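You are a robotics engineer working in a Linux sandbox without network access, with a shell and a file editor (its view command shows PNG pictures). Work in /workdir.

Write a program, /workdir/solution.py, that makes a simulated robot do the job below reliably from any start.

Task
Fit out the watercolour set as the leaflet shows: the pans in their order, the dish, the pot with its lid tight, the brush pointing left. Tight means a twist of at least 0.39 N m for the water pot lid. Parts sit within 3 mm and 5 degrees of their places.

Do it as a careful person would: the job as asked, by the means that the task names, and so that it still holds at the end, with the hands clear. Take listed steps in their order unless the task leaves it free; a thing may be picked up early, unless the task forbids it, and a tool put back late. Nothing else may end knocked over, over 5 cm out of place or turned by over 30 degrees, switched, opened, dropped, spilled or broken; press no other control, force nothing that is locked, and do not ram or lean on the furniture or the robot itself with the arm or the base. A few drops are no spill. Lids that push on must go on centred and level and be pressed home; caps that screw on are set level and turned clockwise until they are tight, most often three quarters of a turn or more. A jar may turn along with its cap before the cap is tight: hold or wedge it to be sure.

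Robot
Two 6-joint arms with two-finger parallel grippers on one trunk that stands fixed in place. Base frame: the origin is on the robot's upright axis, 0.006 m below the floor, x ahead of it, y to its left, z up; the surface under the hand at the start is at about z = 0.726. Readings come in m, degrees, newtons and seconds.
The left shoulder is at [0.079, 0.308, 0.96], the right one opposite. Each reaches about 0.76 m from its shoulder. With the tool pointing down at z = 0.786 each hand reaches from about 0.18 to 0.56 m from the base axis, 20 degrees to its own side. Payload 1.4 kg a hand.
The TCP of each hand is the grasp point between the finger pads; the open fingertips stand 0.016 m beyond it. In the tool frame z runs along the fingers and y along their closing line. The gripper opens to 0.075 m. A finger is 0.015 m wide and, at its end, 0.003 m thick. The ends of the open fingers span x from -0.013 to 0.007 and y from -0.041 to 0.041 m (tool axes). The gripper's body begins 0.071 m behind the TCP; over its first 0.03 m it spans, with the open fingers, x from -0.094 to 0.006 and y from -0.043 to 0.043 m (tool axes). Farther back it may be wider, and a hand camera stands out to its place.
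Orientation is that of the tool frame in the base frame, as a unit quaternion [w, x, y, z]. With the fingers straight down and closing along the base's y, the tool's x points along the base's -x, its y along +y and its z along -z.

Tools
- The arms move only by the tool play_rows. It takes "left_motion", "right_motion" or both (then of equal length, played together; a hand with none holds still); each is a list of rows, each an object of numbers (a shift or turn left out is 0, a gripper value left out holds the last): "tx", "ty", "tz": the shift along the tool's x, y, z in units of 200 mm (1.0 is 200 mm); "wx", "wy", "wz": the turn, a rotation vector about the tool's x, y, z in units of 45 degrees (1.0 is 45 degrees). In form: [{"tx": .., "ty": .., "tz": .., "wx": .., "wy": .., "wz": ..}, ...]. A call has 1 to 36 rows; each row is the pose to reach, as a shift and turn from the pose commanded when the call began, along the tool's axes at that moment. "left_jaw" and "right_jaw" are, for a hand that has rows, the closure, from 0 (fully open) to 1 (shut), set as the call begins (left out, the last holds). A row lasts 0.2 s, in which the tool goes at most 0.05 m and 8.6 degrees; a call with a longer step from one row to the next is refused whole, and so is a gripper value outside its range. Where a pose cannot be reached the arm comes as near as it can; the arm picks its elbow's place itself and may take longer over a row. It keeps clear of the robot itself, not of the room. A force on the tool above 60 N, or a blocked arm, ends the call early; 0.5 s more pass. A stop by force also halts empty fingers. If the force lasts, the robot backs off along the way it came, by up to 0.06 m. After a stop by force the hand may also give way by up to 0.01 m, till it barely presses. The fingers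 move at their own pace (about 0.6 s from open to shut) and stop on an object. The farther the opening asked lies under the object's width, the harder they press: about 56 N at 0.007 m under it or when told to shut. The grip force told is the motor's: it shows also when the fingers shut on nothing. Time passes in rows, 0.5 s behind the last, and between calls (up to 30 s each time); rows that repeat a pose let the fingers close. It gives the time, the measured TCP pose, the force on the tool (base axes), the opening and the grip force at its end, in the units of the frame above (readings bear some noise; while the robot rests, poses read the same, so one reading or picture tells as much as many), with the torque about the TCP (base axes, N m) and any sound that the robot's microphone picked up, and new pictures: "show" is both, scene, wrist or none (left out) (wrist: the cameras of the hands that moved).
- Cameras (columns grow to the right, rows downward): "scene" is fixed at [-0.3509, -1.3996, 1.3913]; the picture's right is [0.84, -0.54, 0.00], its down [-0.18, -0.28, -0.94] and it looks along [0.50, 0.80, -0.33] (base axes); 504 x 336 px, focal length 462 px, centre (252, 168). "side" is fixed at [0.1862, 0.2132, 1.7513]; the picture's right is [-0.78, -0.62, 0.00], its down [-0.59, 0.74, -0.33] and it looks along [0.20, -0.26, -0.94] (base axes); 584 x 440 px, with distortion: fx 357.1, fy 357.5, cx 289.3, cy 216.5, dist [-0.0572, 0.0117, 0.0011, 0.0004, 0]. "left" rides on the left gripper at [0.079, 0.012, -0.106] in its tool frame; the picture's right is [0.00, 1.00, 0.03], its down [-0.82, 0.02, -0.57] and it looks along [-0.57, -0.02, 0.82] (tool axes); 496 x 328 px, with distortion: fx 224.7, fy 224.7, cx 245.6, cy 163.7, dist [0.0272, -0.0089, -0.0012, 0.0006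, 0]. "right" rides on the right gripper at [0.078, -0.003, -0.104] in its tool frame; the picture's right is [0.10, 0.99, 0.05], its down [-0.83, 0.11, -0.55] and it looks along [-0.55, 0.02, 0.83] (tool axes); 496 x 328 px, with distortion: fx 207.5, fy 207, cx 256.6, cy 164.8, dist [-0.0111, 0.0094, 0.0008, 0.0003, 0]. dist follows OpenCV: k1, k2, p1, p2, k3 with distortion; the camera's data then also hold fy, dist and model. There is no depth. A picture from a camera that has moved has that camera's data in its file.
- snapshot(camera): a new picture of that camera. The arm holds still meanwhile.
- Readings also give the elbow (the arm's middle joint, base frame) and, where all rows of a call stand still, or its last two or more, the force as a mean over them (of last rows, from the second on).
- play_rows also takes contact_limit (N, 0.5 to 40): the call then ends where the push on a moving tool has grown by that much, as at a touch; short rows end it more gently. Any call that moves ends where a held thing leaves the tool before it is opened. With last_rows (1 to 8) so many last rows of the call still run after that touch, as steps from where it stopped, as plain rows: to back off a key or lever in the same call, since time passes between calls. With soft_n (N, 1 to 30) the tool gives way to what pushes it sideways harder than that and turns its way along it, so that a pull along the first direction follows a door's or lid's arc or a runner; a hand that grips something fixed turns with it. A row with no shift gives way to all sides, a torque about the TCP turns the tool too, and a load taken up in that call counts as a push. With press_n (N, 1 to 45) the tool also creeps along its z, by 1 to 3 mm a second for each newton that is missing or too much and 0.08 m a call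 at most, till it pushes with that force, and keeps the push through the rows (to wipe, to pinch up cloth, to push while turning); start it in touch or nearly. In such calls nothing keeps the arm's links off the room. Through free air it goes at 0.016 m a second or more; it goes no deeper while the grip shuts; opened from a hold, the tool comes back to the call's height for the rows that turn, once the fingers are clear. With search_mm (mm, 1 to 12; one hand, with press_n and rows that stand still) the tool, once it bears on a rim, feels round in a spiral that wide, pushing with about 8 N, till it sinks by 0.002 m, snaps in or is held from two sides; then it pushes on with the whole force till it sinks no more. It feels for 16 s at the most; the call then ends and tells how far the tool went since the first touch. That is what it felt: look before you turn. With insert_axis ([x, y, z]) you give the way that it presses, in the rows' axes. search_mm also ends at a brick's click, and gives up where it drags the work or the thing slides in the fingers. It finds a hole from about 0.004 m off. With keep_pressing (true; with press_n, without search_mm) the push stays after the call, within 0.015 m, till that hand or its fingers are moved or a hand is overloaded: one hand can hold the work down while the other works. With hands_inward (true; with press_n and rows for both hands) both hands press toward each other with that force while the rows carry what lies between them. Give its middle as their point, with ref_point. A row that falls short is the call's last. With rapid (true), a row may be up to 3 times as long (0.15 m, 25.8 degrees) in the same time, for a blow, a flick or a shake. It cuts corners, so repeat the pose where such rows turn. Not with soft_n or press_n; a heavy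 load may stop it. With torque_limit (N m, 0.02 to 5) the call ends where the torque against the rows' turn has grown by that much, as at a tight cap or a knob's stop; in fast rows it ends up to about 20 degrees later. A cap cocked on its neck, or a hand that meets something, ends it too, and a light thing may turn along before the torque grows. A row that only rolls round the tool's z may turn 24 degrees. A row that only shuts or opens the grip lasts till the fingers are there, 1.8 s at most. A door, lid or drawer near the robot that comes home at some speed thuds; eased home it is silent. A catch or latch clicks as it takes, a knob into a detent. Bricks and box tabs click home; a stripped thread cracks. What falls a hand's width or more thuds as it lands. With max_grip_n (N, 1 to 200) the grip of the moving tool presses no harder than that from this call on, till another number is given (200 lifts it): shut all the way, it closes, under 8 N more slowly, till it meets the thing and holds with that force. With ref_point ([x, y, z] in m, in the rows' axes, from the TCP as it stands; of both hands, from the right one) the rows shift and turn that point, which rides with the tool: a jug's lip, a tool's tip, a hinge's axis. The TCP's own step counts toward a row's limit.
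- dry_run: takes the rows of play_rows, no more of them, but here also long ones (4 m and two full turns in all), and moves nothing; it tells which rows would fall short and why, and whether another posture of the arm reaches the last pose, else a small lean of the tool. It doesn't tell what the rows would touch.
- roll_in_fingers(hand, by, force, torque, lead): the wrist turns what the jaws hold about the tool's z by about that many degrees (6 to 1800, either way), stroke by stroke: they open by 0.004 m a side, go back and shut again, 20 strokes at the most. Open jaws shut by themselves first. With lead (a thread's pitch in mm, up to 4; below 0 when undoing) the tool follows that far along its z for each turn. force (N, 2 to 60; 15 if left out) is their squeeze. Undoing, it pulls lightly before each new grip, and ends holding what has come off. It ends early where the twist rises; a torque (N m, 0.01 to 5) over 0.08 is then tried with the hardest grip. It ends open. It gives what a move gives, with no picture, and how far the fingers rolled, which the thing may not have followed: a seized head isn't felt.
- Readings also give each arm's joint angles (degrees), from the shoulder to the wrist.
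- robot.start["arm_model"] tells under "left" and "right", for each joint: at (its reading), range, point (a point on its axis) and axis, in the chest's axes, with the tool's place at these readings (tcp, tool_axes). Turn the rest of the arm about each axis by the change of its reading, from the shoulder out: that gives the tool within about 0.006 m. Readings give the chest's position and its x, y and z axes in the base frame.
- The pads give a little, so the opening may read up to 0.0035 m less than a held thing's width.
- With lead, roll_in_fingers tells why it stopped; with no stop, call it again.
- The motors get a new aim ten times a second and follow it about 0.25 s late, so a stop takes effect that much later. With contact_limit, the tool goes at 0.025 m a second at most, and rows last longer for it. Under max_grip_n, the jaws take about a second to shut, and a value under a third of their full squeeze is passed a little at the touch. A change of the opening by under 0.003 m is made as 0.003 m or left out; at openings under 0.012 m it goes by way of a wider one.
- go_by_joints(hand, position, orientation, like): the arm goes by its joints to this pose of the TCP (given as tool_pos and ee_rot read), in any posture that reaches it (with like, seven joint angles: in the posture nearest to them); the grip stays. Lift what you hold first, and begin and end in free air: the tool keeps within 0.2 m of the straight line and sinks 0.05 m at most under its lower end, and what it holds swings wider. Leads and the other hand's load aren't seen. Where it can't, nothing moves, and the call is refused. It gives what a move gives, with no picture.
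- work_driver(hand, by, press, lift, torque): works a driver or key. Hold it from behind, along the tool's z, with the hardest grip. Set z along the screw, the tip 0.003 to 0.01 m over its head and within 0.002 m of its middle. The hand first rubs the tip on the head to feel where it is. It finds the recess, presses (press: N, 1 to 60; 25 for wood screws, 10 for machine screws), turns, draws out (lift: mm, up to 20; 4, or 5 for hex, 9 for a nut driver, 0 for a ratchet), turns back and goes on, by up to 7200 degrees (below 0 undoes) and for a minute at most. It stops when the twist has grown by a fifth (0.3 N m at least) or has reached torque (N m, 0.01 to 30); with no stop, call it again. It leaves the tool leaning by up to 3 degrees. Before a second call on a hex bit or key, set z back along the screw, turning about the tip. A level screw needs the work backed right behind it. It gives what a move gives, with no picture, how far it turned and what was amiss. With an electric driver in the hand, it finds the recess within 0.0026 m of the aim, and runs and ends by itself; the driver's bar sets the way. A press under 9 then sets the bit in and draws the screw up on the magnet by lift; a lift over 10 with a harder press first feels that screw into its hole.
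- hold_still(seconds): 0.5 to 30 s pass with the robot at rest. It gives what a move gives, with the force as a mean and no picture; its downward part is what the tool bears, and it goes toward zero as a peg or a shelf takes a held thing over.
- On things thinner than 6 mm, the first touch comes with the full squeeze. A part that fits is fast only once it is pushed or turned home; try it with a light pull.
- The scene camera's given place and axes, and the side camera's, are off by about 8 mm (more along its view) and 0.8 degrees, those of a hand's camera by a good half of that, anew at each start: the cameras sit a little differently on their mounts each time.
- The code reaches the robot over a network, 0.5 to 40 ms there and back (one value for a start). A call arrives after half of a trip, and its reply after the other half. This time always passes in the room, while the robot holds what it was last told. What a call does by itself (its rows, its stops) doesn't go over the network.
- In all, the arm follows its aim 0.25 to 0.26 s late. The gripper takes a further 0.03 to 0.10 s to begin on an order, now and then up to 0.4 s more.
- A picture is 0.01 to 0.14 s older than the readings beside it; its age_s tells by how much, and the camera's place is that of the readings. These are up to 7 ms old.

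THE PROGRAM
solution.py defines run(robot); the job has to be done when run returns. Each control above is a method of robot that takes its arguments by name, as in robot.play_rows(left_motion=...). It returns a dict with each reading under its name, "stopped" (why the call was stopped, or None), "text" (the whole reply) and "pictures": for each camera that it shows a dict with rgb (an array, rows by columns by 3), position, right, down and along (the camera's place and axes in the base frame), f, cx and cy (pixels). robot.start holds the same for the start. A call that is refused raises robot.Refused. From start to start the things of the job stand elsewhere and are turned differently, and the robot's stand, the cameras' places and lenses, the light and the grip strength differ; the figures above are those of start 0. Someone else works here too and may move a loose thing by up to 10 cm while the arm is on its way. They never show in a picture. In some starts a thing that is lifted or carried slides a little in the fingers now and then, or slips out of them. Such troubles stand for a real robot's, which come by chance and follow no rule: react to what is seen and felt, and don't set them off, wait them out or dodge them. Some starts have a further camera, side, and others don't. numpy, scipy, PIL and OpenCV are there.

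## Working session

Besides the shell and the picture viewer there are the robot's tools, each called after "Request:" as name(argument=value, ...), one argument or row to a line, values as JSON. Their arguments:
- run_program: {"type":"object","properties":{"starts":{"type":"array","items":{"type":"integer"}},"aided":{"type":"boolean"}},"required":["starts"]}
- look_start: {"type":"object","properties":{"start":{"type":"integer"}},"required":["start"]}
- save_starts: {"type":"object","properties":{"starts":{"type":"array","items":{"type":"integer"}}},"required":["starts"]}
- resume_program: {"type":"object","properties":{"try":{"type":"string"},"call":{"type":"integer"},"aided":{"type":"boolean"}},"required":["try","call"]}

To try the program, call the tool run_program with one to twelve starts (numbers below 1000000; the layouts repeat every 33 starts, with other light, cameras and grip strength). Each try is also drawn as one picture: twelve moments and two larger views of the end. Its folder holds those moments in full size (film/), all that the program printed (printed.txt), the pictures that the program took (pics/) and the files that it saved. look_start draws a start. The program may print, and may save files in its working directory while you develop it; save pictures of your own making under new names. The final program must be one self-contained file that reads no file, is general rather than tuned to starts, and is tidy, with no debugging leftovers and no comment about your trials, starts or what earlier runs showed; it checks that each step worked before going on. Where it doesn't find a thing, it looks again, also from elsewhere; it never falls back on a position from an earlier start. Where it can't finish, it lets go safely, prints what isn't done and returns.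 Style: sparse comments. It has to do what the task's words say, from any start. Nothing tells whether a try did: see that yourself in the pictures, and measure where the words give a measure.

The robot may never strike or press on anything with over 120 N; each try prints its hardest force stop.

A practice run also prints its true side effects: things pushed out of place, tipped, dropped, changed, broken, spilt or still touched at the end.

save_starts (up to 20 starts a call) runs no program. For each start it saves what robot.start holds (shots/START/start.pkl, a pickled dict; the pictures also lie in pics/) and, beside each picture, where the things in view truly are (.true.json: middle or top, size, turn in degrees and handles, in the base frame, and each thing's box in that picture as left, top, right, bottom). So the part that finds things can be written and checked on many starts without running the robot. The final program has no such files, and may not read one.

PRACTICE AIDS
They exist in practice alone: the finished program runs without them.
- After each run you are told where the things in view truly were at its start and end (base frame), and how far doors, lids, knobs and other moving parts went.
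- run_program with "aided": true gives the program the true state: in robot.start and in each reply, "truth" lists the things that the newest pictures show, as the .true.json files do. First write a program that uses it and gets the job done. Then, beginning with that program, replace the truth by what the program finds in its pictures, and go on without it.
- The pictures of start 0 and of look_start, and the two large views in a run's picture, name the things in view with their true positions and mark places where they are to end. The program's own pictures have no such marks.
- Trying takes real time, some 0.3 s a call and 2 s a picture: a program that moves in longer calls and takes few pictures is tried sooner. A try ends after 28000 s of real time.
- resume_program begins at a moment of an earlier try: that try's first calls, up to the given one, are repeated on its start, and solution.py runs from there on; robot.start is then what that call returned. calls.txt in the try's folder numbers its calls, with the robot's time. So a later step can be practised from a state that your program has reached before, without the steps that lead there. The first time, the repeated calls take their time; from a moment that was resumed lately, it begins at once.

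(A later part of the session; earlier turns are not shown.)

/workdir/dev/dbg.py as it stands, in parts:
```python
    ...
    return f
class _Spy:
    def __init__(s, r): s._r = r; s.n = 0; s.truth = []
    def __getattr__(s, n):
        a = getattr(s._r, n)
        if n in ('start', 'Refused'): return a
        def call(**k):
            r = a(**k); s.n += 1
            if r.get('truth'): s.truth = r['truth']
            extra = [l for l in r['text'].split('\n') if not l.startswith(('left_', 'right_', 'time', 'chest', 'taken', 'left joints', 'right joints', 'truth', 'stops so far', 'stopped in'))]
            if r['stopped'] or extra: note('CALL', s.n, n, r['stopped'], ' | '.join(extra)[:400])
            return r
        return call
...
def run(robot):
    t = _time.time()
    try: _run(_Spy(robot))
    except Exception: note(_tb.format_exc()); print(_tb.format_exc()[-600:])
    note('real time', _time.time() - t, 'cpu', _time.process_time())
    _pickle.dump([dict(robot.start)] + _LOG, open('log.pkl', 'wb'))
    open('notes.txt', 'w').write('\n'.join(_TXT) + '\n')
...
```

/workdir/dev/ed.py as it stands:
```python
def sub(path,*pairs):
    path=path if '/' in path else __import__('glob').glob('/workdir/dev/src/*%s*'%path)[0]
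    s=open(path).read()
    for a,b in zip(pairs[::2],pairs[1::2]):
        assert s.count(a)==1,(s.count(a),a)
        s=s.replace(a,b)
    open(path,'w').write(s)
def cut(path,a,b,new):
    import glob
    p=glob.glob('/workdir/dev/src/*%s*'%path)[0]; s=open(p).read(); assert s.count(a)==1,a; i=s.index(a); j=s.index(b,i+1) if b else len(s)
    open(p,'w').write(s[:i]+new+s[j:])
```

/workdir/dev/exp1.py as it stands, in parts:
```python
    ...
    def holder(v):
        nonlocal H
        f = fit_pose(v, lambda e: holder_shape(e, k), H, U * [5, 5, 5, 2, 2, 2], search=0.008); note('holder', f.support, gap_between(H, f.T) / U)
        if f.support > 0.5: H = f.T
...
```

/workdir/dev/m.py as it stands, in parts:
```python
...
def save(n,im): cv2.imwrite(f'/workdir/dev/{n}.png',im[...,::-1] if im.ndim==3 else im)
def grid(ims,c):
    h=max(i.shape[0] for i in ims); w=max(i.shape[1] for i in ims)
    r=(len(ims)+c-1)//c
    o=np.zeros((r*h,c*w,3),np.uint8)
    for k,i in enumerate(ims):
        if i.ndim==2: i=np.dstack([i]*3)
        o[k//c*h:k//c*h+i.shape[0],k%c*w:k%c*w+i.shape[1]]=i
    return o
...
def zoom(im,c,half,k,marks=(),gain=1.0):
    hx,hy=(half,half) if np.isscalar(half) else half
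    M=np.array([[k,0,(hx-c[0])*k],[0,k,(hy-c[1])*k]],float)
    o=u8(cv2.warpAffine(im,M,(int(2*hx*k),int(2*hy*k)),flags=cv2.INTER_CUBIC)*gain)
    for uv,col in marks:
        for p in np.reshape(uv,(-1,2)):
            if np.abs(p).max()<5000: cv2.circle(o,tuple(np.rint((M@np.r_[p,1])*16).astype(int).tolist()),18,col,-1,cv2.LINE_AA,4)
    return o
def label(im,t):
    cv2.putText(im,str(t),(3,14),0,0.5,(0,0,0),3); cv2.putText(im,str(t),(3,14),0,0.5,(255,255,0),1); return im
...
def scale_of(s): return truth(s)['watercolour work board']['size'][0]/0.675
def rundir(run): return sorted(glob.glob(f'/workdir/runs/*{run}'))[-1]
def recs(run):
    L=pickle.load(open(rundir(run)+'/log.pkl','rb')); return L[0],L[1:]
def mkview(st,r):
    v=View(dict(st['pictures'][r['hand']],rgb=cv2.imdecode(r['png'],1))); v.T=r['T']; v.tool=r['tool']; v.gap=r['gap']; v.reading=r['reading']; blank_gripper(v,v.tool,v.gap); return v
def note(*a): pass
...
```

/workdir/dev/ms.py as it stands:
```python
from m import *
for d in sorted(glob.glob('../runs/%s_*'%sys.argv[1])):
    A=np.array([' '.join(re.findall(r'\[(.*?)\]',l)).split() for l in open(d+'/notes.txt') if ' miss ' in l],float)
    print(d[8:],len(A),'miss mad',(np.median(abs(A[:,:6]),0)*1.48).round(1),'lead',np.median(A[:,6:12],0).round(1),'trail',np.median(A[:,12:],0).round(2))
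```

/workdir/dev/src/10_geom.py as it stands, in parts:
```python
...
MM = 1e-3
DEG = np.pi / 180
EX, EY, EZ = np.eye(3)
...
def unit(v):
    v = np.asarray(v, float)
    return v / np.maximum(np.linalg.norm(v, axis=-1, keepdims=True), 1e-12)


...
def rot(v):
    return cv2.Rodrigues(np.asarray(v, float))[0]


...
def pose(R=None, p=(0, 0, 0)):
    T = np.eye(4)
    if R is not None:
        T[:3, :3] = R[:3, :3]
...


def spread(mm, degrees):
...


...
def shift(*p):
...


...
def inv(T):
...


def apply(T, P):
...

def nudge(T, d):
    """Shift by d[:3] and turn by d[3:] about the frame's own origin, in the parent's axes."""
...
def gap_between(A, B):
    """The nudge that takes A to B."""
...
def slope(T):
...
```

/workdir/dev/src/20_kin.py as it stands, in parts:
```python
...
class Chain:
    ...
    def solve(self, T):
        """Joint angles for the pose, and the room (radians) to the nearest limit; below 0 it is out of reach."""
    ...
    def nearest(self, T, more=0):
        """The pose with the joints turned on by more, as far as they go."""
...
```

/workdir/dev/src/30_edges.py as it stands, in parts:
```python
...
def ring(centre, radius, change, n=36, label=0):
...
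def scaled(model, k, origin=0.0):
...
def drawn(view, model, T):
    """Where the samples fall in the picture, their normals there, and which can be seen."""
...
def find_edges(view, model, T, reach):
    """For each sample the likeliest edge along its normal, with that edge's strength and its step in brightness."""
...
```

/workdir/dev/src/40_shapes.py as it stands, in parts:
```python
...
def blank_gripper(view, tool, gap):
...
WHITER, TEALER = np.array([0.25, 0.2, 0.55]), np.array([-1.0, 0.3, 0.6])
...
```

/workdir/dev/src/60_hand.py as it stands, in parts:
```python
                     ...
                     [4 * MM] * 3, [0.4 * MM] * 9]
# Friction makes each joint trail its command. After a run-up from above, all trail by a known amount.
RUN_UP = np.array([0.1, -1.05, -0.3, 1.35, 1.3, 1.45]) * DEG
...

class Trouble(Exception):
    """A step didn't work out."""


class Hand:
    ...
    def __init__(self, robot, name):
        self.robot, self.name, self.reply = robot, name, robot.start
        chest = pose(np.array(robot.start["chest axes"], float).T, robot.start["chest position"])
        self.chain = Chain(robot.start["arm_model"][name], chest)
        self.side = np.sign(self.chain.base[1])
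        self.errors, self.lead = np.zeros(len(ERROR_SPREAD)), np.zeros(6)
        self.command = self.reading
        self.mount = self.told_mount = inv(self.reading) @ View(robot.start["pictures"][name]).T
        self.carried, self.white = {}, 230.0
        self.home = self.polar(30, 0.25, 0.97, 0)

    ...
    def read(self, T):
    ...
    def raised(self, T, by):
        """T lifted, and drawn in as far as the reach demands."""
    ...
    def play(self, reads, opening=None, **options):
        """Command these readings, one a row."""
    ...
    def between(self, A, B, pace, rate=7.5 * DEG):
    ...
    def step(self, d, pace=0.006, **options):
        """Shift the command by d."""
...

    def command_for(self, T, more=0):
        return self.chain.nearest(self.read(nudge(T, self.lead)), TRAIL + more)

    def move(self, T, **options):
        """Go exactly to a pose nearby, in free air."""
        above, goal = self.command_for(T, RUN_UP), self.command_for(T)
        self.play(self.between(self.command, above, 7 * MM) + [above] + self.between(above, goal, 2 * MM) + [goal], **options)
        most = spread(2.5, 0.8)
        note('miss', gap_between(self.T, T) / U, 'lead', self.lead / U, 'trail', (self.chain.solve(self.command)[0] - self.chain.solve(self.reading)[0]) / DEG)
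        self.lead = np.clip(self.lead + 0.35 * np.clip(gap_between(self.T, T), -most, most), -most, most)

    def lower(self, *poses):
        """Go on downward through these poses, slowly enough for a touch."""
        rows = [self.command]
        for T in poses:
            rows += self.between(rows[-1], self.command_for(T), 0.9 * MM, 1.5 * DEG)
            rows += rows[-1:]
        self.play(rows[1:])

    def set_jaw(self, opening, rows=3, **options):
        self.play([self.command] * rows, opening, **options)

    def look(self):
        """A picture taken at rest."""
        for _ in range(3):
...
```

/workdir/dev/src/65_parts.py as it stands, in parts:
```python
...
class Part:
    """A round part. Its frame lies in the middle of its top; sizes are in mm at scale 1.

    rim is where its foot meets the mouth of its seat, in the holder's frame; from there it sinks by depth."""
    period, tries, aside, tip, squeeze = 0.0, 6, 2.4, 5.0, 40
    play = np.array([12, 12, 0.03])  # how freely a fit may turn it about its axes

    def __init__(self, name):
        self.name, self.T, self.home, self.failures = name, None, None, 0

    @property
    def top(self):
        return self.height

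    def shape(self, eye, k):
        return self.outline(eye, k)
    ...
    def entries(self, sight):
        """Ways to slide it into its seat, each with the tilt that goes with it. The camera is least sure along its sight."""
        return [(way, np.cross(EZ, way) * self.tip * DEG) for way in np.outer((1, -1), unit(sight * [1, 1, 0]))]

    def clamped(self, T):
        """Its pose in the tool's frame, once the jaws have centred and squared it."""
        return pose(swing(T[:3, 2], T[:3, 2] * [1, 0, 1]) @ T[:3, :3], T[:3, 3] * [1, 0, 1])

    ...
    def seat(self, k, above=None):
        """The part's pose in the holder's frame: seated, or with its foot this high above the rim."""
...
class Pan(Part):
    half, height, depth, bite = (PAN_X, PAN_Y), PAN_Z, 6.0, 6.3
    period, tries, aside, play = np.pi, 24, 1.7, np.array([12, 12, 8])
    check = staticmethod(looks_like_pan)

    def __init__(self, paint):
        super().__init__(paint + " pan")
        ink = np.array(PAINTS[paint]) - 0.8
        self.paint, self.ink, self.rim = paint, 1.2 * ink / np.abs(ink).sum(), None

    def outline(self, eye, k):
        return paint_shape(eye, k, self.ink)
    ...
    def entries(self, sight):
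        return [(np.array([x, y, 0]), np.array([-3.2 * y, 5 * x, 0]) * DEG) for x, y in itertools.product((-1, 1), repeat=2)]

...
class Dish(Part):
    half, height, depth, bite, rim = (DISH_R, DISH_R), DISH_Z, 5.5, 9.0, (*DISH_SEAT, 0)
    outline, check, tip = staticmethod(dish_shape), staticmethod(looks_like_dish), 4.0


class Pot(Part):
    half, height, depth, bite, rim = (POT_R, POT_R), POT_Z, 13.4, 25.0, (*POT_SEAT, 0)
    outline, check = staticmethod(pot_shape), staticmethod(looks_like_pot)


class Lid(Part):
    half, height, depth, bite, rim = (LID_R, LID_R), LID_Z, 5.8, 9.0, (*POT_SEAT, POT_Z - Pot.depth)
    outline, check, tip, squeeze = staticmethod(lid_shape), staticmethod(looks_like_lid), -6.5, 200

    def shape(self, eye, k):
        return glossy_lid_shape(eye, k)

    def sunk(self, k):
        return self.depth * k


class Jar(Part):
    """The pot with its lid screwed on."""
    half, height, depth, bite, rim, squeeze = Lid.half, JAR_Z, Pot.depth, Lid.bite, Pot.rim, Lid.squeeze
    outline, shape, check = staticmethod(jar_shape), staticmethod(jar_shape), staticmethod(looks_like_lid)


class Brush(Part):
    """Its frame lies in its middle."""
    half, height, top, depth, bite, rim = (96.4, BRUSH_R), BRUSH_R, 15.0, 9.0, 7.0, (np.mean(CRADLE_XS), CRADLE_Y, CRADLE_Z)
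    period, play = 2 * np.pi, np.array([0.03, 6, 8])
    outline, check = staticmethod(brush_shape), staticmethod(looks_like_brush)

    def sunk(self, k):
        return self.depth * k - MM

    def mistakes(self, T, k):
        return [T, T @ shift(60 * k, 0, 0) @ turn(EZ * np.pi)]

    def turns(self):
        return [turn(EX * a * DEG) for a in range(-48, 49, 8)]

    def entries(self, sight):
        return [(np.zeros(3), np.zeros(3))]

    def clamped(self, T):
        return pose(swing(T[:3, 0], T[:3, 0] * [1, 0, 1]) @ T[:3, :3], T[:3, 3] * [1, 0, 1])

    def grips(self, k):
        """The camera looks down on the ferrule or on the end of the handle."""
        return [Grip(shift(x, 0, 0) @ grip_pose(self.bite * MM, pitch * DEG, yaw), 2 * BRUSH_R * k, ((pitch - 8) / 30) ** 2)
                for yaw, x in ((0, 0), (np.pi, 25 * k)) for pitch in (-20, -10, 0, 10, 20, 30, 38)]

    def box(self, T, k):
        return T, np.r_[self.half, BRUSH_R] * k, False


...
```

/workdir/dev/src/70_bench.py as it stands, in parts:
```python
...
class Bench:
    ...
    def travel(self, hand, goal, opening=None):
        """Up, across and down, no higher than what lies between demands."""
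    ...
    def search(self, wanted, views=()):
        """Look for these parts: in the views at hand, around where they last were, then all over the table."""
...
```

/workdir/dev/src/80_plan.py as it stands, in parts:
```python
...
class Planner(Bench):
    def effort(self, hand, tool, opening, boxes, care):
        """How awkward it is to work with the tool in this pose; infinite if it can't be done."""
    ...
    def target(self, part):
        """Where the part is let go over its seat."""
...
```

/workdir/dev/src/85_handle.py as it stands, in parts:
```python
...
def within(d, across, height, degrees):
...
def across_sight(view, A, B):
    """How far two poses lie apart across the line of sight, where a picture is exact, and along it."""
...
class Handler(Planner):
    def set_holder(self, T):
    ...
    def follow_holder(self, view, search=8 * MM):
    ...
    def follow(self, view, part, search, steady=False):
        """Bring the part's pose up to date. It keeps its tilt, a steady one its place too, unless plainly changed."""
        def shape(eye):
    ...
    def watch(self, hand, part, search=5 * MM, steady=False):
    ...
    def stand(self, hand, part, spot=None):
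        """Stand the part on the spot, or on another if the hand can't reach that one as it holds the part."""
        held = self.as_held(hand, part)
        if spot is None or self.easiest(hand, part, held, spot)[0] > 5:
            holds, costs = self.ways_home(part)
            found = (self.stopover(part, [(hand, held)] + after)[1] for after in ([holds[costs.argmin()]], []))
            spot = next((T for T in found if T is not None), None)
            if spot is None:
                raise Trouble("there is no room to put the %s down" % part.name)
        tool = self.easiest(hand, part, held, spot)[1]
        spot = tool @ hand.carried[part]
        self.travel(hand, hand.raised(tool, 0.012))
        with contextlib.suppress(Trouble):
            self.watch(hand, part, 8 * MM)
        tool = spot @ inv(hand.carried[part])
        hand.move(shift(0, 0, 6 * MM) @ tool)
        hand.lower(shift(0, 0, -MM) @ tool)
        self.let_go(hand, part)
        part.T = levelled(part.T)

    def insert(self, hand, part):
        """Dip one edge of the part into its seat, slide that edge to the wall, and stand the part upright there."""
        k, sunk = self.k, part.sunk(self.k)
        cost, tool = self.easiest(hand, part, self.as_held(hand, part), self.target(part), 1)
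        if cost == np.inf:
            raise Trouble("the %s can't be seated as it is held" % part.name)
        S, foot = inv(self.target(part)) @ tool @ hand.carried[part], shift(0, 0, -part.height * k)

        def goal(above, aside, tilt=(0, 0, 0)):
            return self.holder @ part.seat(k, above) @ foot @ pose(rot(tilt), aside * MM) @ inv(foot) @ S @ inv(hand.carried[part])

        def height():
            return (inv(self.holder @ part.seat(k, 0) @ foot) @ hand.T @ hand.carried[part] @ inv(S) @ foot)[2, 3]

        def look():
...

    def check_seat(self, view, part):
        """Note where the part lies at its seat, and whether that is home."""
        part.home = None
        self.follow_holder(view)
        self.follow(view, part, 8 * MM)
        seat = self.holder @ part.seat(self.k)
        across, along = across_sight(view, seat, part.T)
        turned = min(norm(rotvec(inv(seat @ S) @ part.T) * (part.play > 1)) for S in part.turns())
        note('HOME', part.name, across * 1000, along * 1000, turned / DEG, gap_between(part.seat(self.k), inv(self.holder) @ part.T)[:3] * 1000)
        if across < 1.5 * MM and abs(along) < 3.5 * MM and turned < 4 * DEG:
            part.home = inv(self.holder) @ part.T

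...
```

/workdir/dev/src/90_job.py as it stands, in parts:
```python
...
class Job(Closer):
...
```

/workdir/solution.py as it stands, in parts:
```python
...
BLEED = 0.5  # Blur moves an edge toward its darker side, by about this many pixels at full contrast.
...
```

```bash
cd /workdir/dev; grep -l search_mm exp*.py base0.py x1.py; python3 ms.py 021; tail -qn1 ../runs/021_*/notes.txt; grep -h "ST twist" ../runs/021_start0/notes.txt ../runs/021_start3/notes.txt | awk '{print $1,$5,$(NF-2)}' | tr '\n' ';' | cut -c1-1500
```

```text
021_start0 147 miss mad [0.7 0.5 1.1 0.2 0.3 0.2] lead [ 0.8 -0.1  0.2  0.  -0.3  0. ] trail [ 0.    0.24  0.23 -0.67 -0.36 -0.56]
021_start1 130 miss mad [0.8 0.7 0.7 0.2 0.2 0.1] lead [ 1.1 -0.1  0.5  0.1 -0.4 -0.1] trail [-0.06  0.15  0.13 -0.64 -0.39 -0.6 ]
021_start10 89 miss mad [1.7 0.8 1.4 0.2 0.3 0.2] lead [ 0.1 -0.2  0.9 -0.  -0.1 -0. ] trail [-0.01  0.12  0.11 -0.5  -0.55 -0.54]
021_start3 147 miss mad [0.7 0.5 0.8 0.2 0.2 0.2] lead [ 0.4 -0.4  0.4  0.  -0.1 -0.2] trail [-0.05  0.21  0.07 -0.37 -0.41 -0.4 ]
021_start6 41 miss mad [0.9 0.6 0.8 0.2 0.2 0.2] lead [ 0.1 -0.1  0.6  0.1 -0.1 -0. ] trail [ 0.    0.13  0.14 -0.46 -0.45 -0.57]
#345 real time 2.42e+03 cpu 131
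#302 real time 2.4e+03 cpu 106
#262 real time 2.33e+03 cpu 185
#342 real time 2.66e+03 cpu 116
#213 real time 1.61e+03 cpu 123
#230 0.0612 309;#231 0.108 304;#232 0.102 299;#233 0.0645 294;#234 0.101 290;#235 0.0843 286;#236 0.0945 281;#237 0.0989 276;#238 0.0731 272;#239 0.113 267;#241 0.188 257;#242 0.263 253;#243 0.306 249;#244 0.458 246;#245 0.586 242;#246 0.567 238;#247 0.805 234;#248 1.47 235;#249 2.17 235;#286 0.0653 282;#287 0.0768 277;#288 0.146 272;#289 0.277 267;#290 0.401 263;#291 0.477 258;#292 0.624 255;#293 0.745 250;#294 0.739 245;#295 1.39 244;#297 0.763 245;#298 1.45 246;#299 1.56 245;
```

```bash
cd /workdir/dev; rm -rf /tmp/src_bak2; cp -r src /tmp/src_bak2; cat > /tmp/e.py <<'EOF'
import sys; sys.path.insert(0,'/workdir/dev')
from ed import *
cut('60_hand','# Friction makes each joint trail','\n\nclass Trouble','''# Friction makes each joint trail its command by its drag. After a run-up it is known to which side.
DRAG = np.array([0.03, 0.22, 0.13, 0.53, 0.43, 0.53]) * DEG
RUN_UP = np.array([-0.1, 1.05, 0.3, -1.35, -1.3, -1.45]) * DEG
''')
cut('60_hand','    def command_for','    def set_jaw','''    def command_for(self, T, more=0):
        return self.chain.nearest(self.read(nudge(T, self.lead)), DRAG * self.sense + more)

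    def move(self, T, **options):
        """Go exactly to a pose nearby, in free air."""
        self.aim, self.sense = T, np.sign(RUN_UP)
        above, goal = self.command_for(T, -RUN_UP), self.command_for(T)
        rows = self.between(self.command, above, 7 * MM, 3 * DEG) + [above] + self.between(above, goal, 2 * MM) + [goal]
        self.play(rows, **options)
        most = spread(2.5, 0.8)
        note('miss', gap_between(self.T, T) / U, 'lead', self.lead / U, 'trail', (self.chain.solve(self.command)[0] - self.chain.solve(self.reading)[0]) / DEG)
        self.lead = np.clip(self.lead + 0.35 * np.clip(gap_between(self.T, T), -most, most), -most, most)

    def creep(self, *poses):
        """Go on from an exact move through these poses, slowly enough for a touch."""
        rows = []
        for T in poses:
            turning = self.chain.solve(self.read(T))[0] - self.chain.solve(self.read(self.aim))[0]
            self.sense = np.where(np.abs(turning) > 0.1 * DEG, np.sign(turning), self.sense)
            rows += [self.command_for(A) for A in self.between(self.aim, T, 0.9 * MM, 1.2 * DEG) + [T]]
            self.aim = T
        self.play(rows)

''')
sub('60_hand','''        self.command = self.reading
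        self.mount''','''        self.command, self.aim, self.sense = self.reading, self.reading, np.zeros(6)
        self.mount''')
sub('65_parts','''    rim is where its foot meets the mouth of its seat, in the holder's frame; from there it sinks by depth."""
    period, tries, aside, tip, squeeze = 0.0, 6, 2.4, 5.0, 40
''','''    rim is where its foot meets the mouth of its seat, in the holder's frame; from there it sinks by depth.
    path leads the low edge of its tilted foot in: height over the rim, push past its place, share of the tilt."""
    period, tries, tip, squeeze, push = 0.0, 6, 11.0, 40, 1.5
    path = ((4, -2.4, 1), (-2.4, -2.4, 1), (-3.8, 4, 1), (-3.8, 4, 0))
''',
'''        return [(way, np.cross(EZ, way) * self.tip * DEG) for way in np.outer((1, -1), unit(sight * [1, 1, 0]))]
''','''        return [(way, np.cross(EZ, way) * self.tip * DEG) for way in np.outer((1, -1), unit(sight * [1, 1, 0]))]

    def low_edge(self, way, k):
        return shift((np.sign(self.tip) * way * (*self.half, 0) - self.height * EZ) * k)
''',
'''    period, tries, aside, play = np.pi, 24, 1.7, np.array([12, 12, 8])
''','''    period, tries, play = np.pi, 24, np.array([12, 12, 8])
    path = ((4, -2.2, 1), (-2.7, -2.2, 1), (-3.8, 3.6, 1), (-3.8, 3.6, 0))
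''','np.array([-3.2 * y, 5 * x, 0])','np.array([-7 * y, 11 * x, 0])',
'''    outline, check, tip = staticmethod(dish_shape), staticmethod(looks_like_dish), 4.0
''','''    outline, check = staticmethod(dish_shape), staticmethod(looks_like_dish)
''',
'''    outline, check = staticmethod(pot_shape), staticmethod(looks_like_pot)
''','''    outline, check, squeeze = staticmethod(pot_shape), staticmethod(looks_like_pot), 200
    path = ((4, -2.6, 1), (-3, -2.6, 1), (-7, -2.2, 1), (-9, 3, 1), (-9.5, 3, 0))
''',
'''    outline, check, tip, squeeze = staticmethod(lid_shape), staticmethod(looks_like_lid), -6.5, 200
''','''    outline, check, tip, squeeze, push = staticmethod(lid_shape), staticmethod(looks_like_lid), -10, 200, 0.5
    path = ((4, -2.6, 1), (-2.2, -2.6, 1), (-3.2, 3, 1), (-3.2, 3, 0))
''',
'''    outline, shape, check = staticmethod(jar_shape), staticmethod(jar_shape), staticmethod(looks_like_lid)
''','''    outline, shape, check, path = staticmethod(jar_shape), staticmethod(jar_shape), staticmethod(looks_like_lid), Pot.path
''',
'''    period, play = 2 * np.pi, np.array([0.03, 6, 8])
''','''    period, play, path = 2 * np.pi, np.array([0.03, 6, 8]), ((6, 0, 0), (-2, 0, 0))
''')
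sub('85_handle','hand.lower(shift(0, 0, -MM) @ tool)','hand.creep(shift(0, 0, -MM) @ tool)')
cut('85_handle','        S, foot = inv(self.target(part))','    def check_seat','''        S = inv(self.target(part)) @ tool @ hand.carried[part]

        def goal(entry, above, push=0.0, share=0.0):
            way, tilt = entry
            edge = part.low_edge(way, k)
            return (self.holder @ part.seat(k, above) @ edge @ pose(rot(tilt * share), way * push * MM) @ inv(edge) @ S
                    @ inv(hand.carried[part]))

        def height(way=0):
            edge = part.low_edge(way * np.ones(3), k)
            return (inv(self.holder @ part.seat(k, 0) @ edge) @ hand.T @ hand.carried[part] @ inv(S) @ edge)[2, 3]

        def look():
            self.follow_holder(self.watch(hand, part, steady=True))
            foot = shift(0, 0, -part.height * k); note('AT', gap_between(part.seat(k, 0) @ foot, inv(self.holder) @ part.T @ inv(S) @ foot) / U, 'F', hand.reply[hand.name + '_contact_force'])

        def attempt(entry, wide):
            hover, *path = [(above * MM, push * wide, share) for above, push, share in part.path]
            for _ in range(5):
                hand.move(goal(entry, *hover))
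                look()
                if within(gap_between(hand.T, goal(entry, *hover)), 1.3, 1.2, 1.2):
                    break
            miss = shift(hand.aim[:3, 3] - hand.T[:3, 3])
            note('TRY', part.name, entry[0], 'off', gap_between(goal(entry, *hover), hand.T)[:3] @ self.holder[:3, :3] / MM)
            for stage in path:
                hand.creep(miss @ goal(entry, *stage))
                note('stage', gap_between(goal(entry, stage[0], 0, stage[2]), hand.T)[:3] @ self.holder[:3, :3] / MM, height(entry[0]) * 1000)
                if height(entry[0]) > stage[0] + 3.2 * MM:
                    return False
            for _ in range(5):
                before = height()
                hand.creep(miss @ goal(entry, max(before - 4 * MM, -sunk - 0.7 * MM), part.push))
                note('sink', before * 1000, height() * 1000)
                if height() > before - MM or height() < MM - sunk:
                    break
            with contextlib.suppress(Trouble):
                look()
                return height() < 2.2 * MM - 0.85 * sunk

        boxes, entries = self.boxes(part), part.entries((inv(self.target(part)) @ tool @ hand.mount)[:3, 3])
        efforts = [self.effort(hand, goal(entry, 0, 0, 1), hand.gap, boxes, 1) for entry in entries]
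        entries = [entries[i] for i in np.argsort(efforts) if efforts[i] <= min(efforts) + 4]
        note('entry', entries[0][0], cost, np.array(efforts))
        self.travel(hand, hand.raised(goal(entries[0], 0, 0, 1), 0.024))
        for wide, entry in zip((1, 1.1, 1.3, 1.5), itertools.cycle(entries)):
            self.follow_holder(self.watch(hand, part, 8 * MM), 16 * MM)
            at_rest = self.holder
            done = attempt(entry, wide)
            self.set_holder(at_rest)
            note('DONE', done)
            if done:
                return
            hand.step(EZ * 0.026, 3 * MM)
        raise Trouble("the %s doesn't go in" % part.name)

''')
EOF
python3 /tmp/e.py; grep -n "lower(\|TRAIL\|aside" src/*.py | cut -c1-150; grep -c TROUBLE ../runs/021_*/notes.txt; grep -h TROUBLE ../runs/021_*/notes.txt | cut -d' ' -f3- | sort | uniq -c | sort -rn
```

```text
src/70_bench.py:132:        for aside in (0, -14, 14):
src/70_bench.py:134:                seen = list(self.tour(hand, [hand.polar(bearing + aside, *rest) for bearing, *rest in HIGH]))
../runs/021_start0/notes.txt:16
../runs/021_start1/notes.txt:14
../runs/021_start10/notes.txt:10
../runs/021_start3/notes.txt:16
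../runs/021_start6/notes.txt:16
     13 no way to bring the brush to its place
     12 the brush isn't where it was
     11 the dish isn't where it was
      9 the orange pan doesn't go in
      7 the brush is out of reach
      5 the brush doesn't go in
      4 there is no room to put the brush down
      2 the pot isn't where it was
      2 the holder isn't where it was
      2 the dish doesn't go in
      2 the closed pot doesn't go in
      1 the yellow pan doesn't go in
      1 the lid doesn't go in
      1 the holder wasn't found again
```

```bash
cd /workdir/dev; python3 - <<'EOF'
from ed import *
sub('85_handle','''            miss = shift(hand.aim[:3, 3] - hand.T[:3, 3])
''','','hand.creep(miss @ goal(entry, *stage))','hand.creep(goal(entry, *stage))','hand.creep(miss @ goal(entry, max','hand.creep(goal(entry, max')
EOF
python3 tr.py 021 "(dish|pot|holder) isn't" 3
```

```text
0 #47 TROUBLE the holder isn't where it was | #47 holder 0.432 128 [-2.46 0.69 0.97 0.5 1.68 -0.1 ]
0 #110 TROUBLE the dish isn't where it was | #110 dish 0.543 82 [ 1.46 1.64 0.58 -0. -0. -0. ] loose 0.0582 4.57
0 #118 TROUBLE the dish isn't where it was | #118 dish 0.517 78 [ 2.97 0.32 -0.5 0. -0. 0. ] loose 0.0626 2.5
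0 #126 TROUBLE the dish isn't where it was | #126 dish 0.539 82 [ 4.32 -0.98 -1.24 0. -0. 0. ] loose 0.00336 0.477
0 #139 TROUBLE the holder isn't where it was | #139 holder 0.31 74 [-0.34 0.11 1.57 -1.38 -0.8 -1.06]
1 #103 TROUBLE the pot isn't where it was | #103 pot 0.374 37 [-0.14 0.65 0.65 0. -0. 0. ] loose 0.0598 4.47
1 #105 TROUBLE the pot isn't where it was | #105 pot 0.434 43 [-0.89 -0.39 2.26 0. 0. -0. ] loose 0.0238 1.39
6 #71 TROUBLE the dish isn't where it was | #71 dish 0.539 82 [ 5.13 3.32 3.1 -0. -0. -0. ] loose 0.0432 6.28
6 #76 TROUBLE the dish isn't where it was | #76 dish 0.529 81 [ 7.95 -0.29 3.31 0. -0. -0. ] loose 0.0223 1.96
6 #81 TROUBLE the dish isn't where it was | #81 dish 0.392 60 [ 7.15 -0.61 3.8 0. 0. 0. ] loose 0.0227 1.73
```

View /workdir/dev/a.png

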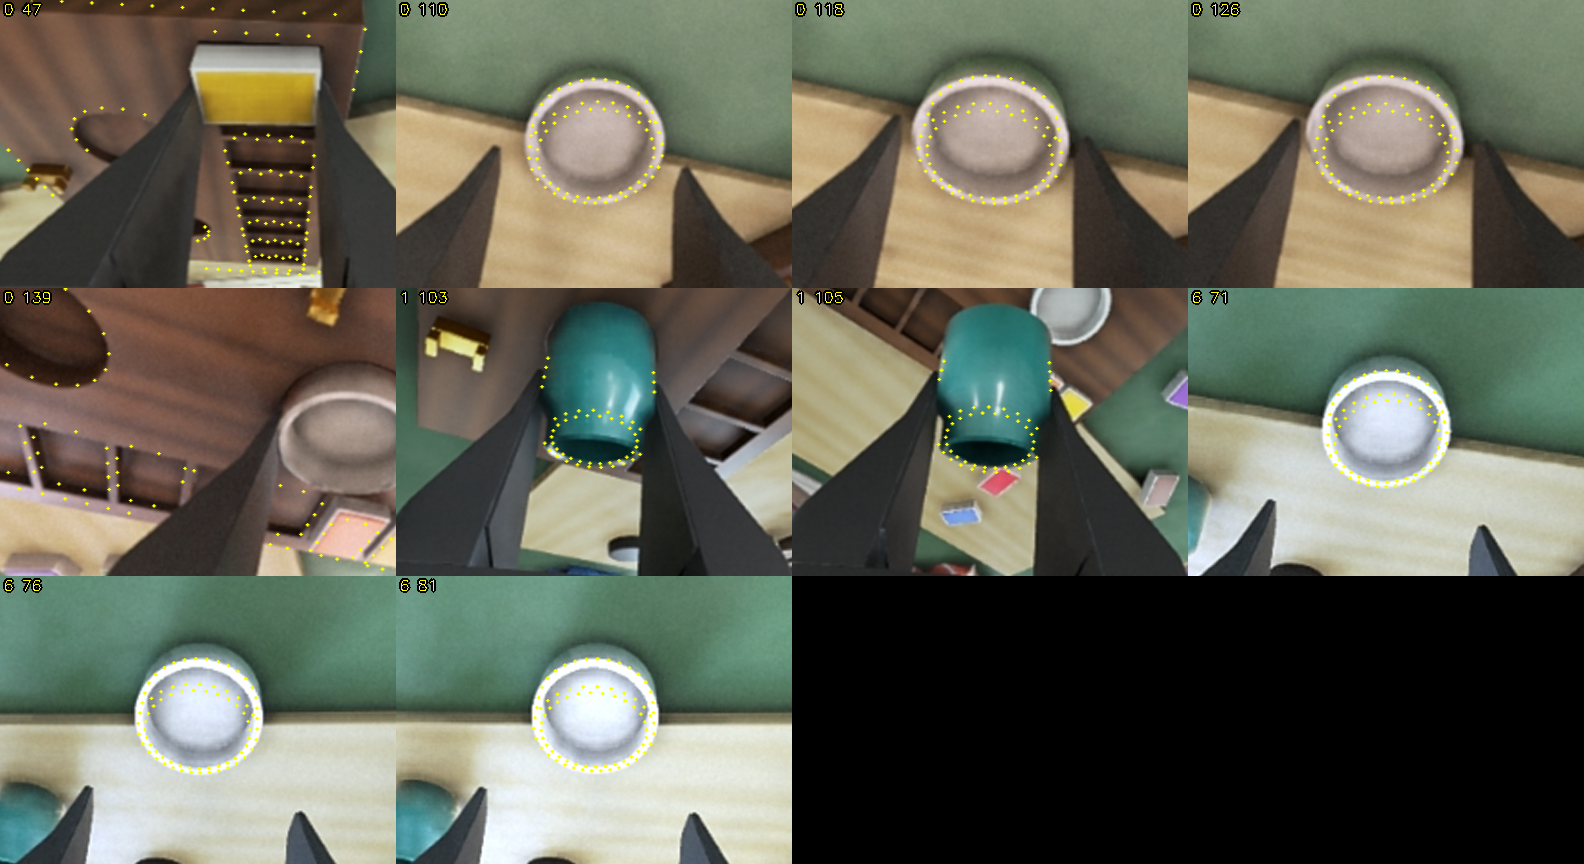

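```bash
cd /workdir/dev; cat >> m.py <<'EOF'
def followed(run,pat='.'):
    """(view, job, part) for each logged follow, with the prior pose set"""
    st,L=recs(run); txt=open(rundir(run)+'/notes.txt').read().split('\n'); k=scale_of(int(run.split('start')[1])%33)*MM
    class R: start=st
    used={}; H=None; b0=Job(R); import copy
    Hs=[(i,f[2]) for i,r in enumerate(L) for f in r['fits'] if len(f[0])>200 and f[1]>0.75]
    for l in txt:
        g=re.match(r'#(\d+) (\w+ pan|dish|pot|lid|brush|closed pot|holder) ([\d.]+) ',l)
        if not g: continue
        i=int(g[1]); j=used.get(i,0); used[i]=j+2; r=L[i]
        if g[2]=='holder' or not re.search(pat,g[2]): continue
        v=mkview(st,r); v.i=i; v.r=r; v.old=float(g[3]); v.held=r['reply'][r['hand']+'_finger_force']>8
        if v.held: v.free[:]=1; blank_gripper(v,v.tool,v.gap+6*MM)
        b=copy.copy(b0); b.k=r.get('k',k); v.hand=b.hands[r['hand']=='right']
        p=copy.copy([p for p in b.parts+[b.jar] if p.name==g[2]][0])
        if 'follow' in r:
            f=[f for f in r['follow'] if f['name']==g[2]][0]; p.T,v.oldT,b.holder,b.board,v.args=f['prior'],f['T'],f['holder'],f['board'],f['args']
        else:
            p.T=r['fits'][j][3]; v.oldT=r['fits'][j][2]; b.holder=[T for n,T in Hs if n<=i][-1]
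        yield v,b,p
def drawfit(v,b,p,half=(70,55),z=2.2,T=None):
    T=p.T if T is None else T
    uv,_,seen=drawn(v,p.shape(apply(inv(T),v.T[:3,3]),b.k),T)
    return zoom(v.rgb,uv.mean(0),half,z,[(uv[seen][::2],(255,255,0))])
EOF
python3 - <<'EOF'
import sys; sys.path.insert(0,'/workdir/dev')
from ed import *
sub('/workdir/dev/dbg.py','class _Spy:','''_follow = Handler.follow
def _follow2(self, view, part, *a, **k):
    f = dict(name=part.name, prior=part.T, holder=self.holder, board=self.board, args=(a, k), T=part.T)
    view.rec.setdefault('follow', []).append(f); view.rec['k'] = self.k
    out = _follow(self, view, part, *a, **k); f['T'] = part.T
    return out
Handler.follow = _follow2
class _Spy:''')
EOF
cat > t.py <<'EOF'
from m import *
import m
def rings(eye,k): return scaled([ring((0,0,-0.5),22.9,-WHITER,60),ring((0,0,-0.5),25.95,WHITER,60)],k)
old=Dish.outline
for s in (0,1,3,6,10):
    for v,b,p in followed('021_start%d'%s,'dish'):
        T0=p.T; out=[]
        for sh in (old,rings):
            Dish.outline=staticmethod(sh); p.T=T0; N=[]; m.note=lambda *a:N.append(a)
            try: b.follow(v,p,8*MM)
            except Trouble: pass
            out.append('%.2f sl %4.1f d %s'%(N[0][1],slope(p.T)/DEG,(np.array(across_sight(v,v.oldT,p.T))*1000).round(1)))
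        if v.old<0.7 or v.i%4==0: print(s,v.i,int(v.held),v.old,'%.1f'%(slope(T0)/DEG),'|',' | '.join(out))
EOF
python3 t.py
```

```text
0 109 0 0.611 0.0 | 0.60 sl  0.0 d [ 0.  -0.1] | 0.64 sl 14.6 d [ 3.4 -5.2]
0 110 0 0.543 0.0 | 0.54 sl  0.0 d [ 2.2 -0.7] | 0.53 sl 14.7 d [ 4.1 -5.8]
0 115 0 0.667 0.0 | 0.66 sl  0.0 d [ 0.  -0.1] | 0.57 sl 15.1 d [ 3.5 -4.5]
0 116 0 0.563 0.0 | 0.56 sl  0.0 d [ 0.  -0.2] | 0.53 sl  0.0 d [ 1.  -0.9]
0 117 0 0.43 0.0 | 0.44 sl  9.0 d [1.8 3.1] | 0.41 sl 10.3 d [2.2 2.4]
0 118 0 0.517 8.4 | 0.52 sl  8.4 d [ 1.4 -2.7] | 0.57 sl 15.4 d [  4.  -11.4]
0 123 0 0.633 0.0 | 0.63 sl  0.0 d [ 0.  -0.1] | 0.59 sl 15.1 d [ 3.5 -4.8]
0 124 0 0.563 0.0 | 0.56 sl  0.0 d [ 0.  -0.1] | 0.54 sl  0.0 d [ 0.9 -1. ]
0 125 0 0.424 0.0 | 0.44 sl  8.7 d [1.6 3. ] | 0.40 sl 11.3 d [2.4 3.5]
0 126 0 0.539 8.7 | 0.55 sl  8.7 d [ 1.9 -4.2] | 0.56 sl 15.2 d [  4.2 -12.9]
0 131 0 0.664 0.0 | 0.66 sl 16.0 d [ 2.8 -2. ] | 0.68 sl 15.9 d [ 2.8 -2.3]
0 132 0 0.946 16.0 | 0.95 sl 16.0 d [ 0.  -0.1] | 0.97 sl 16.0 d [ 0.  -0.5]
0 136 1 0.632 3.6 | 0.62 sl  3.6 d [ 0.  -0.1] | 0.61 sl  3.6 d [ 0.1 -0.5]
0 138 1 0.681 4.2 | 0.68 sl  4.2 d [ 0.  -0.1] | 0.63 sl  4.2 d [ 0.1 -0.2]
0 141 1 0.69 0.4 | 0.70 sl  0.5 d [ 0.  -0.1] | 0.62 sl  0.4 d [0.  0.7]
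0 144 0 0.801 0.0 | 0.80 sl  0.0 d [ 0.  -0.1] | 0.86 sl  0.0 d [ 0.  -0.3]
0 148 1 0.805 1.0 | 0.83 sl  1.0 d [0.1 0.5] | 0.83 sl  1.0 d [ 0.1 -0.2]
0 152 1 0.787 7.2 | 0.78 sl  7.2 d [ 0.1 -1. ] | 0.83 sl  7.2 d [ 0.1 -0.9]
0 156 1 0.695 1.3 | 0.70 sl  1.3 d [ 0.  -0.2] | 0.83 sl  1.3 d [ 0.2 -1. ]
0 161 1 0.577 4.8 | 0.57 sl  4.8 d [ 0.  -0.2] | 0.54 sl  4.8 d [ 0.6 -1.9]
0 164 1 0.764 3.9 | 0.77 sl  3.9 d [ 0.  -0.1] | 0.82 sl  3.9 d [ 0.1 -1.2]
0 166 1 0.652 1.5 | 0.68 sl  1.5 d [0. 0.] | 0.80 sl  1.5 d [ 0.3 -0.9]
0 168 1 0.721 4.4 | 0.72 sl  4.4 d [ 0.  -0.1] | 0.81 sl  4.4 d [ 0.2 -1.2]
0 170 1 0.686 7.1 | 0.77 sl  7.1 d [ 0.3 -1.7] | 0.80 sl  7.1 d [ 0.3 -1.4]
0 172 1 0.721 4.0 | 0.69 sl  4.0 d [ 0.  -0.1] | 0.81 sl  4.0 d [ 0.2 -1.4]
0 174 1 0.619 1.5 | 0.62 sl  2.2 d [0.3 4.5] | 0.82 sl  1.5 d [ 0.1 -0.3]
0 176 1 0.845 4.3 | 0.85 sl  4.3 d [ 0.  -0.1] | 0.81 sl  4.3 d [ 0.1 -0.1]
1 88 0 1.0 0.0 | 1.00 sl  0.0 d [ 0.  -0.2] | 0.99 sl  0.0 d [ 0.  -0.6]
1 92 1 0.93 1.1 | 0.94 sl  1.1 d [ 0.  -0.1] | 0.95 sl  1.1 d [ 0.1 -0.6]
3 212 0 0.828 0.0 | 0.83 sl  0.0 d [ 0.  -1.3] | 0.80 sl  0.0 d [ 0.  -1.5]
3 213 0 0.695 0.0 | 0.70 sl  0.0 d [ 0.  -1.1] | 0.67 sl  0.0 d [ 0.  -1.4]
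3 214 1 0.623 0.2 | 0.62 sl  0.2 d [ 0.  -1.1] | 0.63 sl  0.2 d [ 0.  -0.6]
3 215 1 0.688 4.0 | 0.66 sl  4.0 d [ 0.1 -0.8] | 0.51 sl  8.2 d [ 0.7 -2.1]
3 216 1 0.794 3.9 | 0.80 sl  3.9 d [ 0.  -1.1] | 0.74 sl  3.9 d [ 0.1 -2.2]
6 71 0 0.539 0.0 | 0.54 sl  0.0 d [ 6.5 -2.1] | 0.54 sl  9.2 d [ 5.9 -7.6]
6 76 0 0.529 0.0 | 0.52 sl  0.0 d [ 7.9 -3.4] | 0.53 sl  8.1 d [ 6.5 -6.2]
6 81 0 0.392 0.0 | 0.39 sl  0.0 d [ 7.8 -2.4] | 0.49 sl  0.0 d [ 7.8 -2.4]
6 86 0 0.373 0.0 | 0.41 sl 13.1 d [6.6 0.2] | 0.48 sl  0.0 d [ 7.2 -2.7]
6 91 0 0.516 0.0 | 0.52 sl  0.0 d [ 7.8 -2.7] | 0.56 sl  0.0 d [9.2 0.9]
6 96 0 0.523 0.0 | 0.49 sl  0.0 d [ 8.  -3.5] | 0.53 sl  0.0 d [ 8.  -3.5]
6 101 0 0.497 0.0 | 0.44 sl  0.0 d [ 7.9 -3.5] | 0.53 sl  0.0 d [ 7.9 -3.5]
6 106 0 0.484 0.0 | 0.48 sl  0.0 d [ 7.7 -3. ] | 0.53 sl  8.6 d [ 6.1 -6.9]
10 80 0 0.908 0.0 | 0.91 sl  0.0 d [ 0.  -0.6] | 0.89 sl  0.0 d [ 0. -1.]
10 81 0 0.678 0.0 | 0.68 sl  0.0 d [ 0.  -0.6] | 0.61 sl  0.0 d [ 0.1 -1.1]
10 82 1 0.629 0.3 | 0.61 sl  0.3 d [ 0.  -0.6] | 0.53 sl  0.3 d [ 1.1 -0.3]
10 84 1 0.765 3.8 | 0.75 sl  3.8 d [ 0.  -0.6] | 0.84 sl  3.8 d [ 0.1 -1.7]
10 88 1 0.757 4.2 | 0.76 sl  4.2 d [ 0.  -0.6] | 0.84 sl  4.2 d [ 0.1 -2.1]
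10 92 1 0.826 2.1 | 0.83 sl  2.1 d [ 0.  -0.6] | 0.84 sl  2.1 d [ 0.1 -0.7]
10 94 1 0.654 4.1 | 0.66 sl  4.0 d [ 0.  -0.6] | 0.84 sl  4.1 d [ 0.1 -2.2]
10 95 1 0.676 4.4 | 0.68 sl  4.4 d [ 0.  -0.6] | 0.85 sl  4.4 d [ 0.1 -2. ]
10 96 1 0.64 3.6 | 0.64 sl  3.6 d [ 0.  -0.6] | 0.80 sl  0.4 d [0.2 5. ]
10 97 1 0.596 4.1 | 0.55 sl  0.5 d [1.1 3.9] | 0.84 sl  4.1 d [ 0.6 -3.1]
10 108 0 0.732 0.0 | 0.72 sl  0.0 d [ 0.  -0.9] | 0.86 sl  0.0 d [ 0.  -1.5]
10 112 1 0.801 0.1 | 0.79 sl  0.1 d [ 0.  -0.6] | 0.72 sl  0.1 d [ 0.3 -1.5]
10 113 1 0.353 3.3 | 0.34 sl  8.1 d [0.5 6.2] | 0.47 sl  8.2 d [0.5 6.1]
10 114 1 0.636 4.0 | 0.65 sl  4.0 d [ 0.  -0.6] | 0.62 sl  4.0 d [ 0.2 -1.1]
10 115 1 0.678 4.0 | 0.67 sl  4.0 d [ 0.  -0.6] | 0.62 sl  4.0 d [ 0.1 -1. ]
10 116 1 0.585 4.0 | 0.58 sl  4.0 d [ 0.  -0.6] | 0.57 sl  4.0 d [ 0.4 -2. ]
10 117 1 0.579 3.9 | 0.59 sl  3.9 d [ 0.  -0.5] | 0.60 sl  3.9 d [ 0.5 -2.6]
10 118 1 0.657 4.1 | 0.64 sl  4.1 d [ 0.  -0.6] | 0.63 sl  4.1 d [ 0.1 -1. ]
10 119 1 0.628 0.4 | 0.64 sl  0.4 d [ 0.  -0.6] | 0.65 sl  0.4 d [ 0.1 -0.8]
10 120 0 0.916 0.3 | 0.92 sl  0.3 d [ 0.  -0.7] | 0.90 sl  0.3 d [ 0.  -0.9]
```

```bash
cd /workdir/dev; cat >> m.py <<'EOF'
def drawok(v,b,p,half=(66,52),z=3,T=None):
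    T=p.T if T is None else T
    model=p.shape(apply(inv(T),v.T[:3,3]),b.k); uv,n,seen=drawn(v,model,T)
    tg,_,s,c,_=find_edges(v,model,T,1.5); e=np.sum((tg-uv)*n,1)+BLEED*c; ok=(abs(e)<0.9)&(s>0.021)
    o=zoom(v.rgb,uv.mean(0),half,z,[(uv[seen&ok][::2],(0,255,0)),(uv[seen&~ok],(255,0,0))])
    return label(o,'%d %.2f'%(v.i,(ok&seen).sum()/max(1,seen.sum())))
EOF
cat > t.py <<'EOF'
from m import *
o=[]
for s,I in ((3,(213,214,215)),(10,(81,82,113,116,117)),(0,(136,161,174)),(6,(71,))):
    for v,b,p in followed('021_start%d'%s,'dish'):
        if v.i in I: o.append(drawok(v,b,p,T=v.oldT))
save('a',grid(o,4))
EOF
python3 t.py
```

```text
(no output)
```

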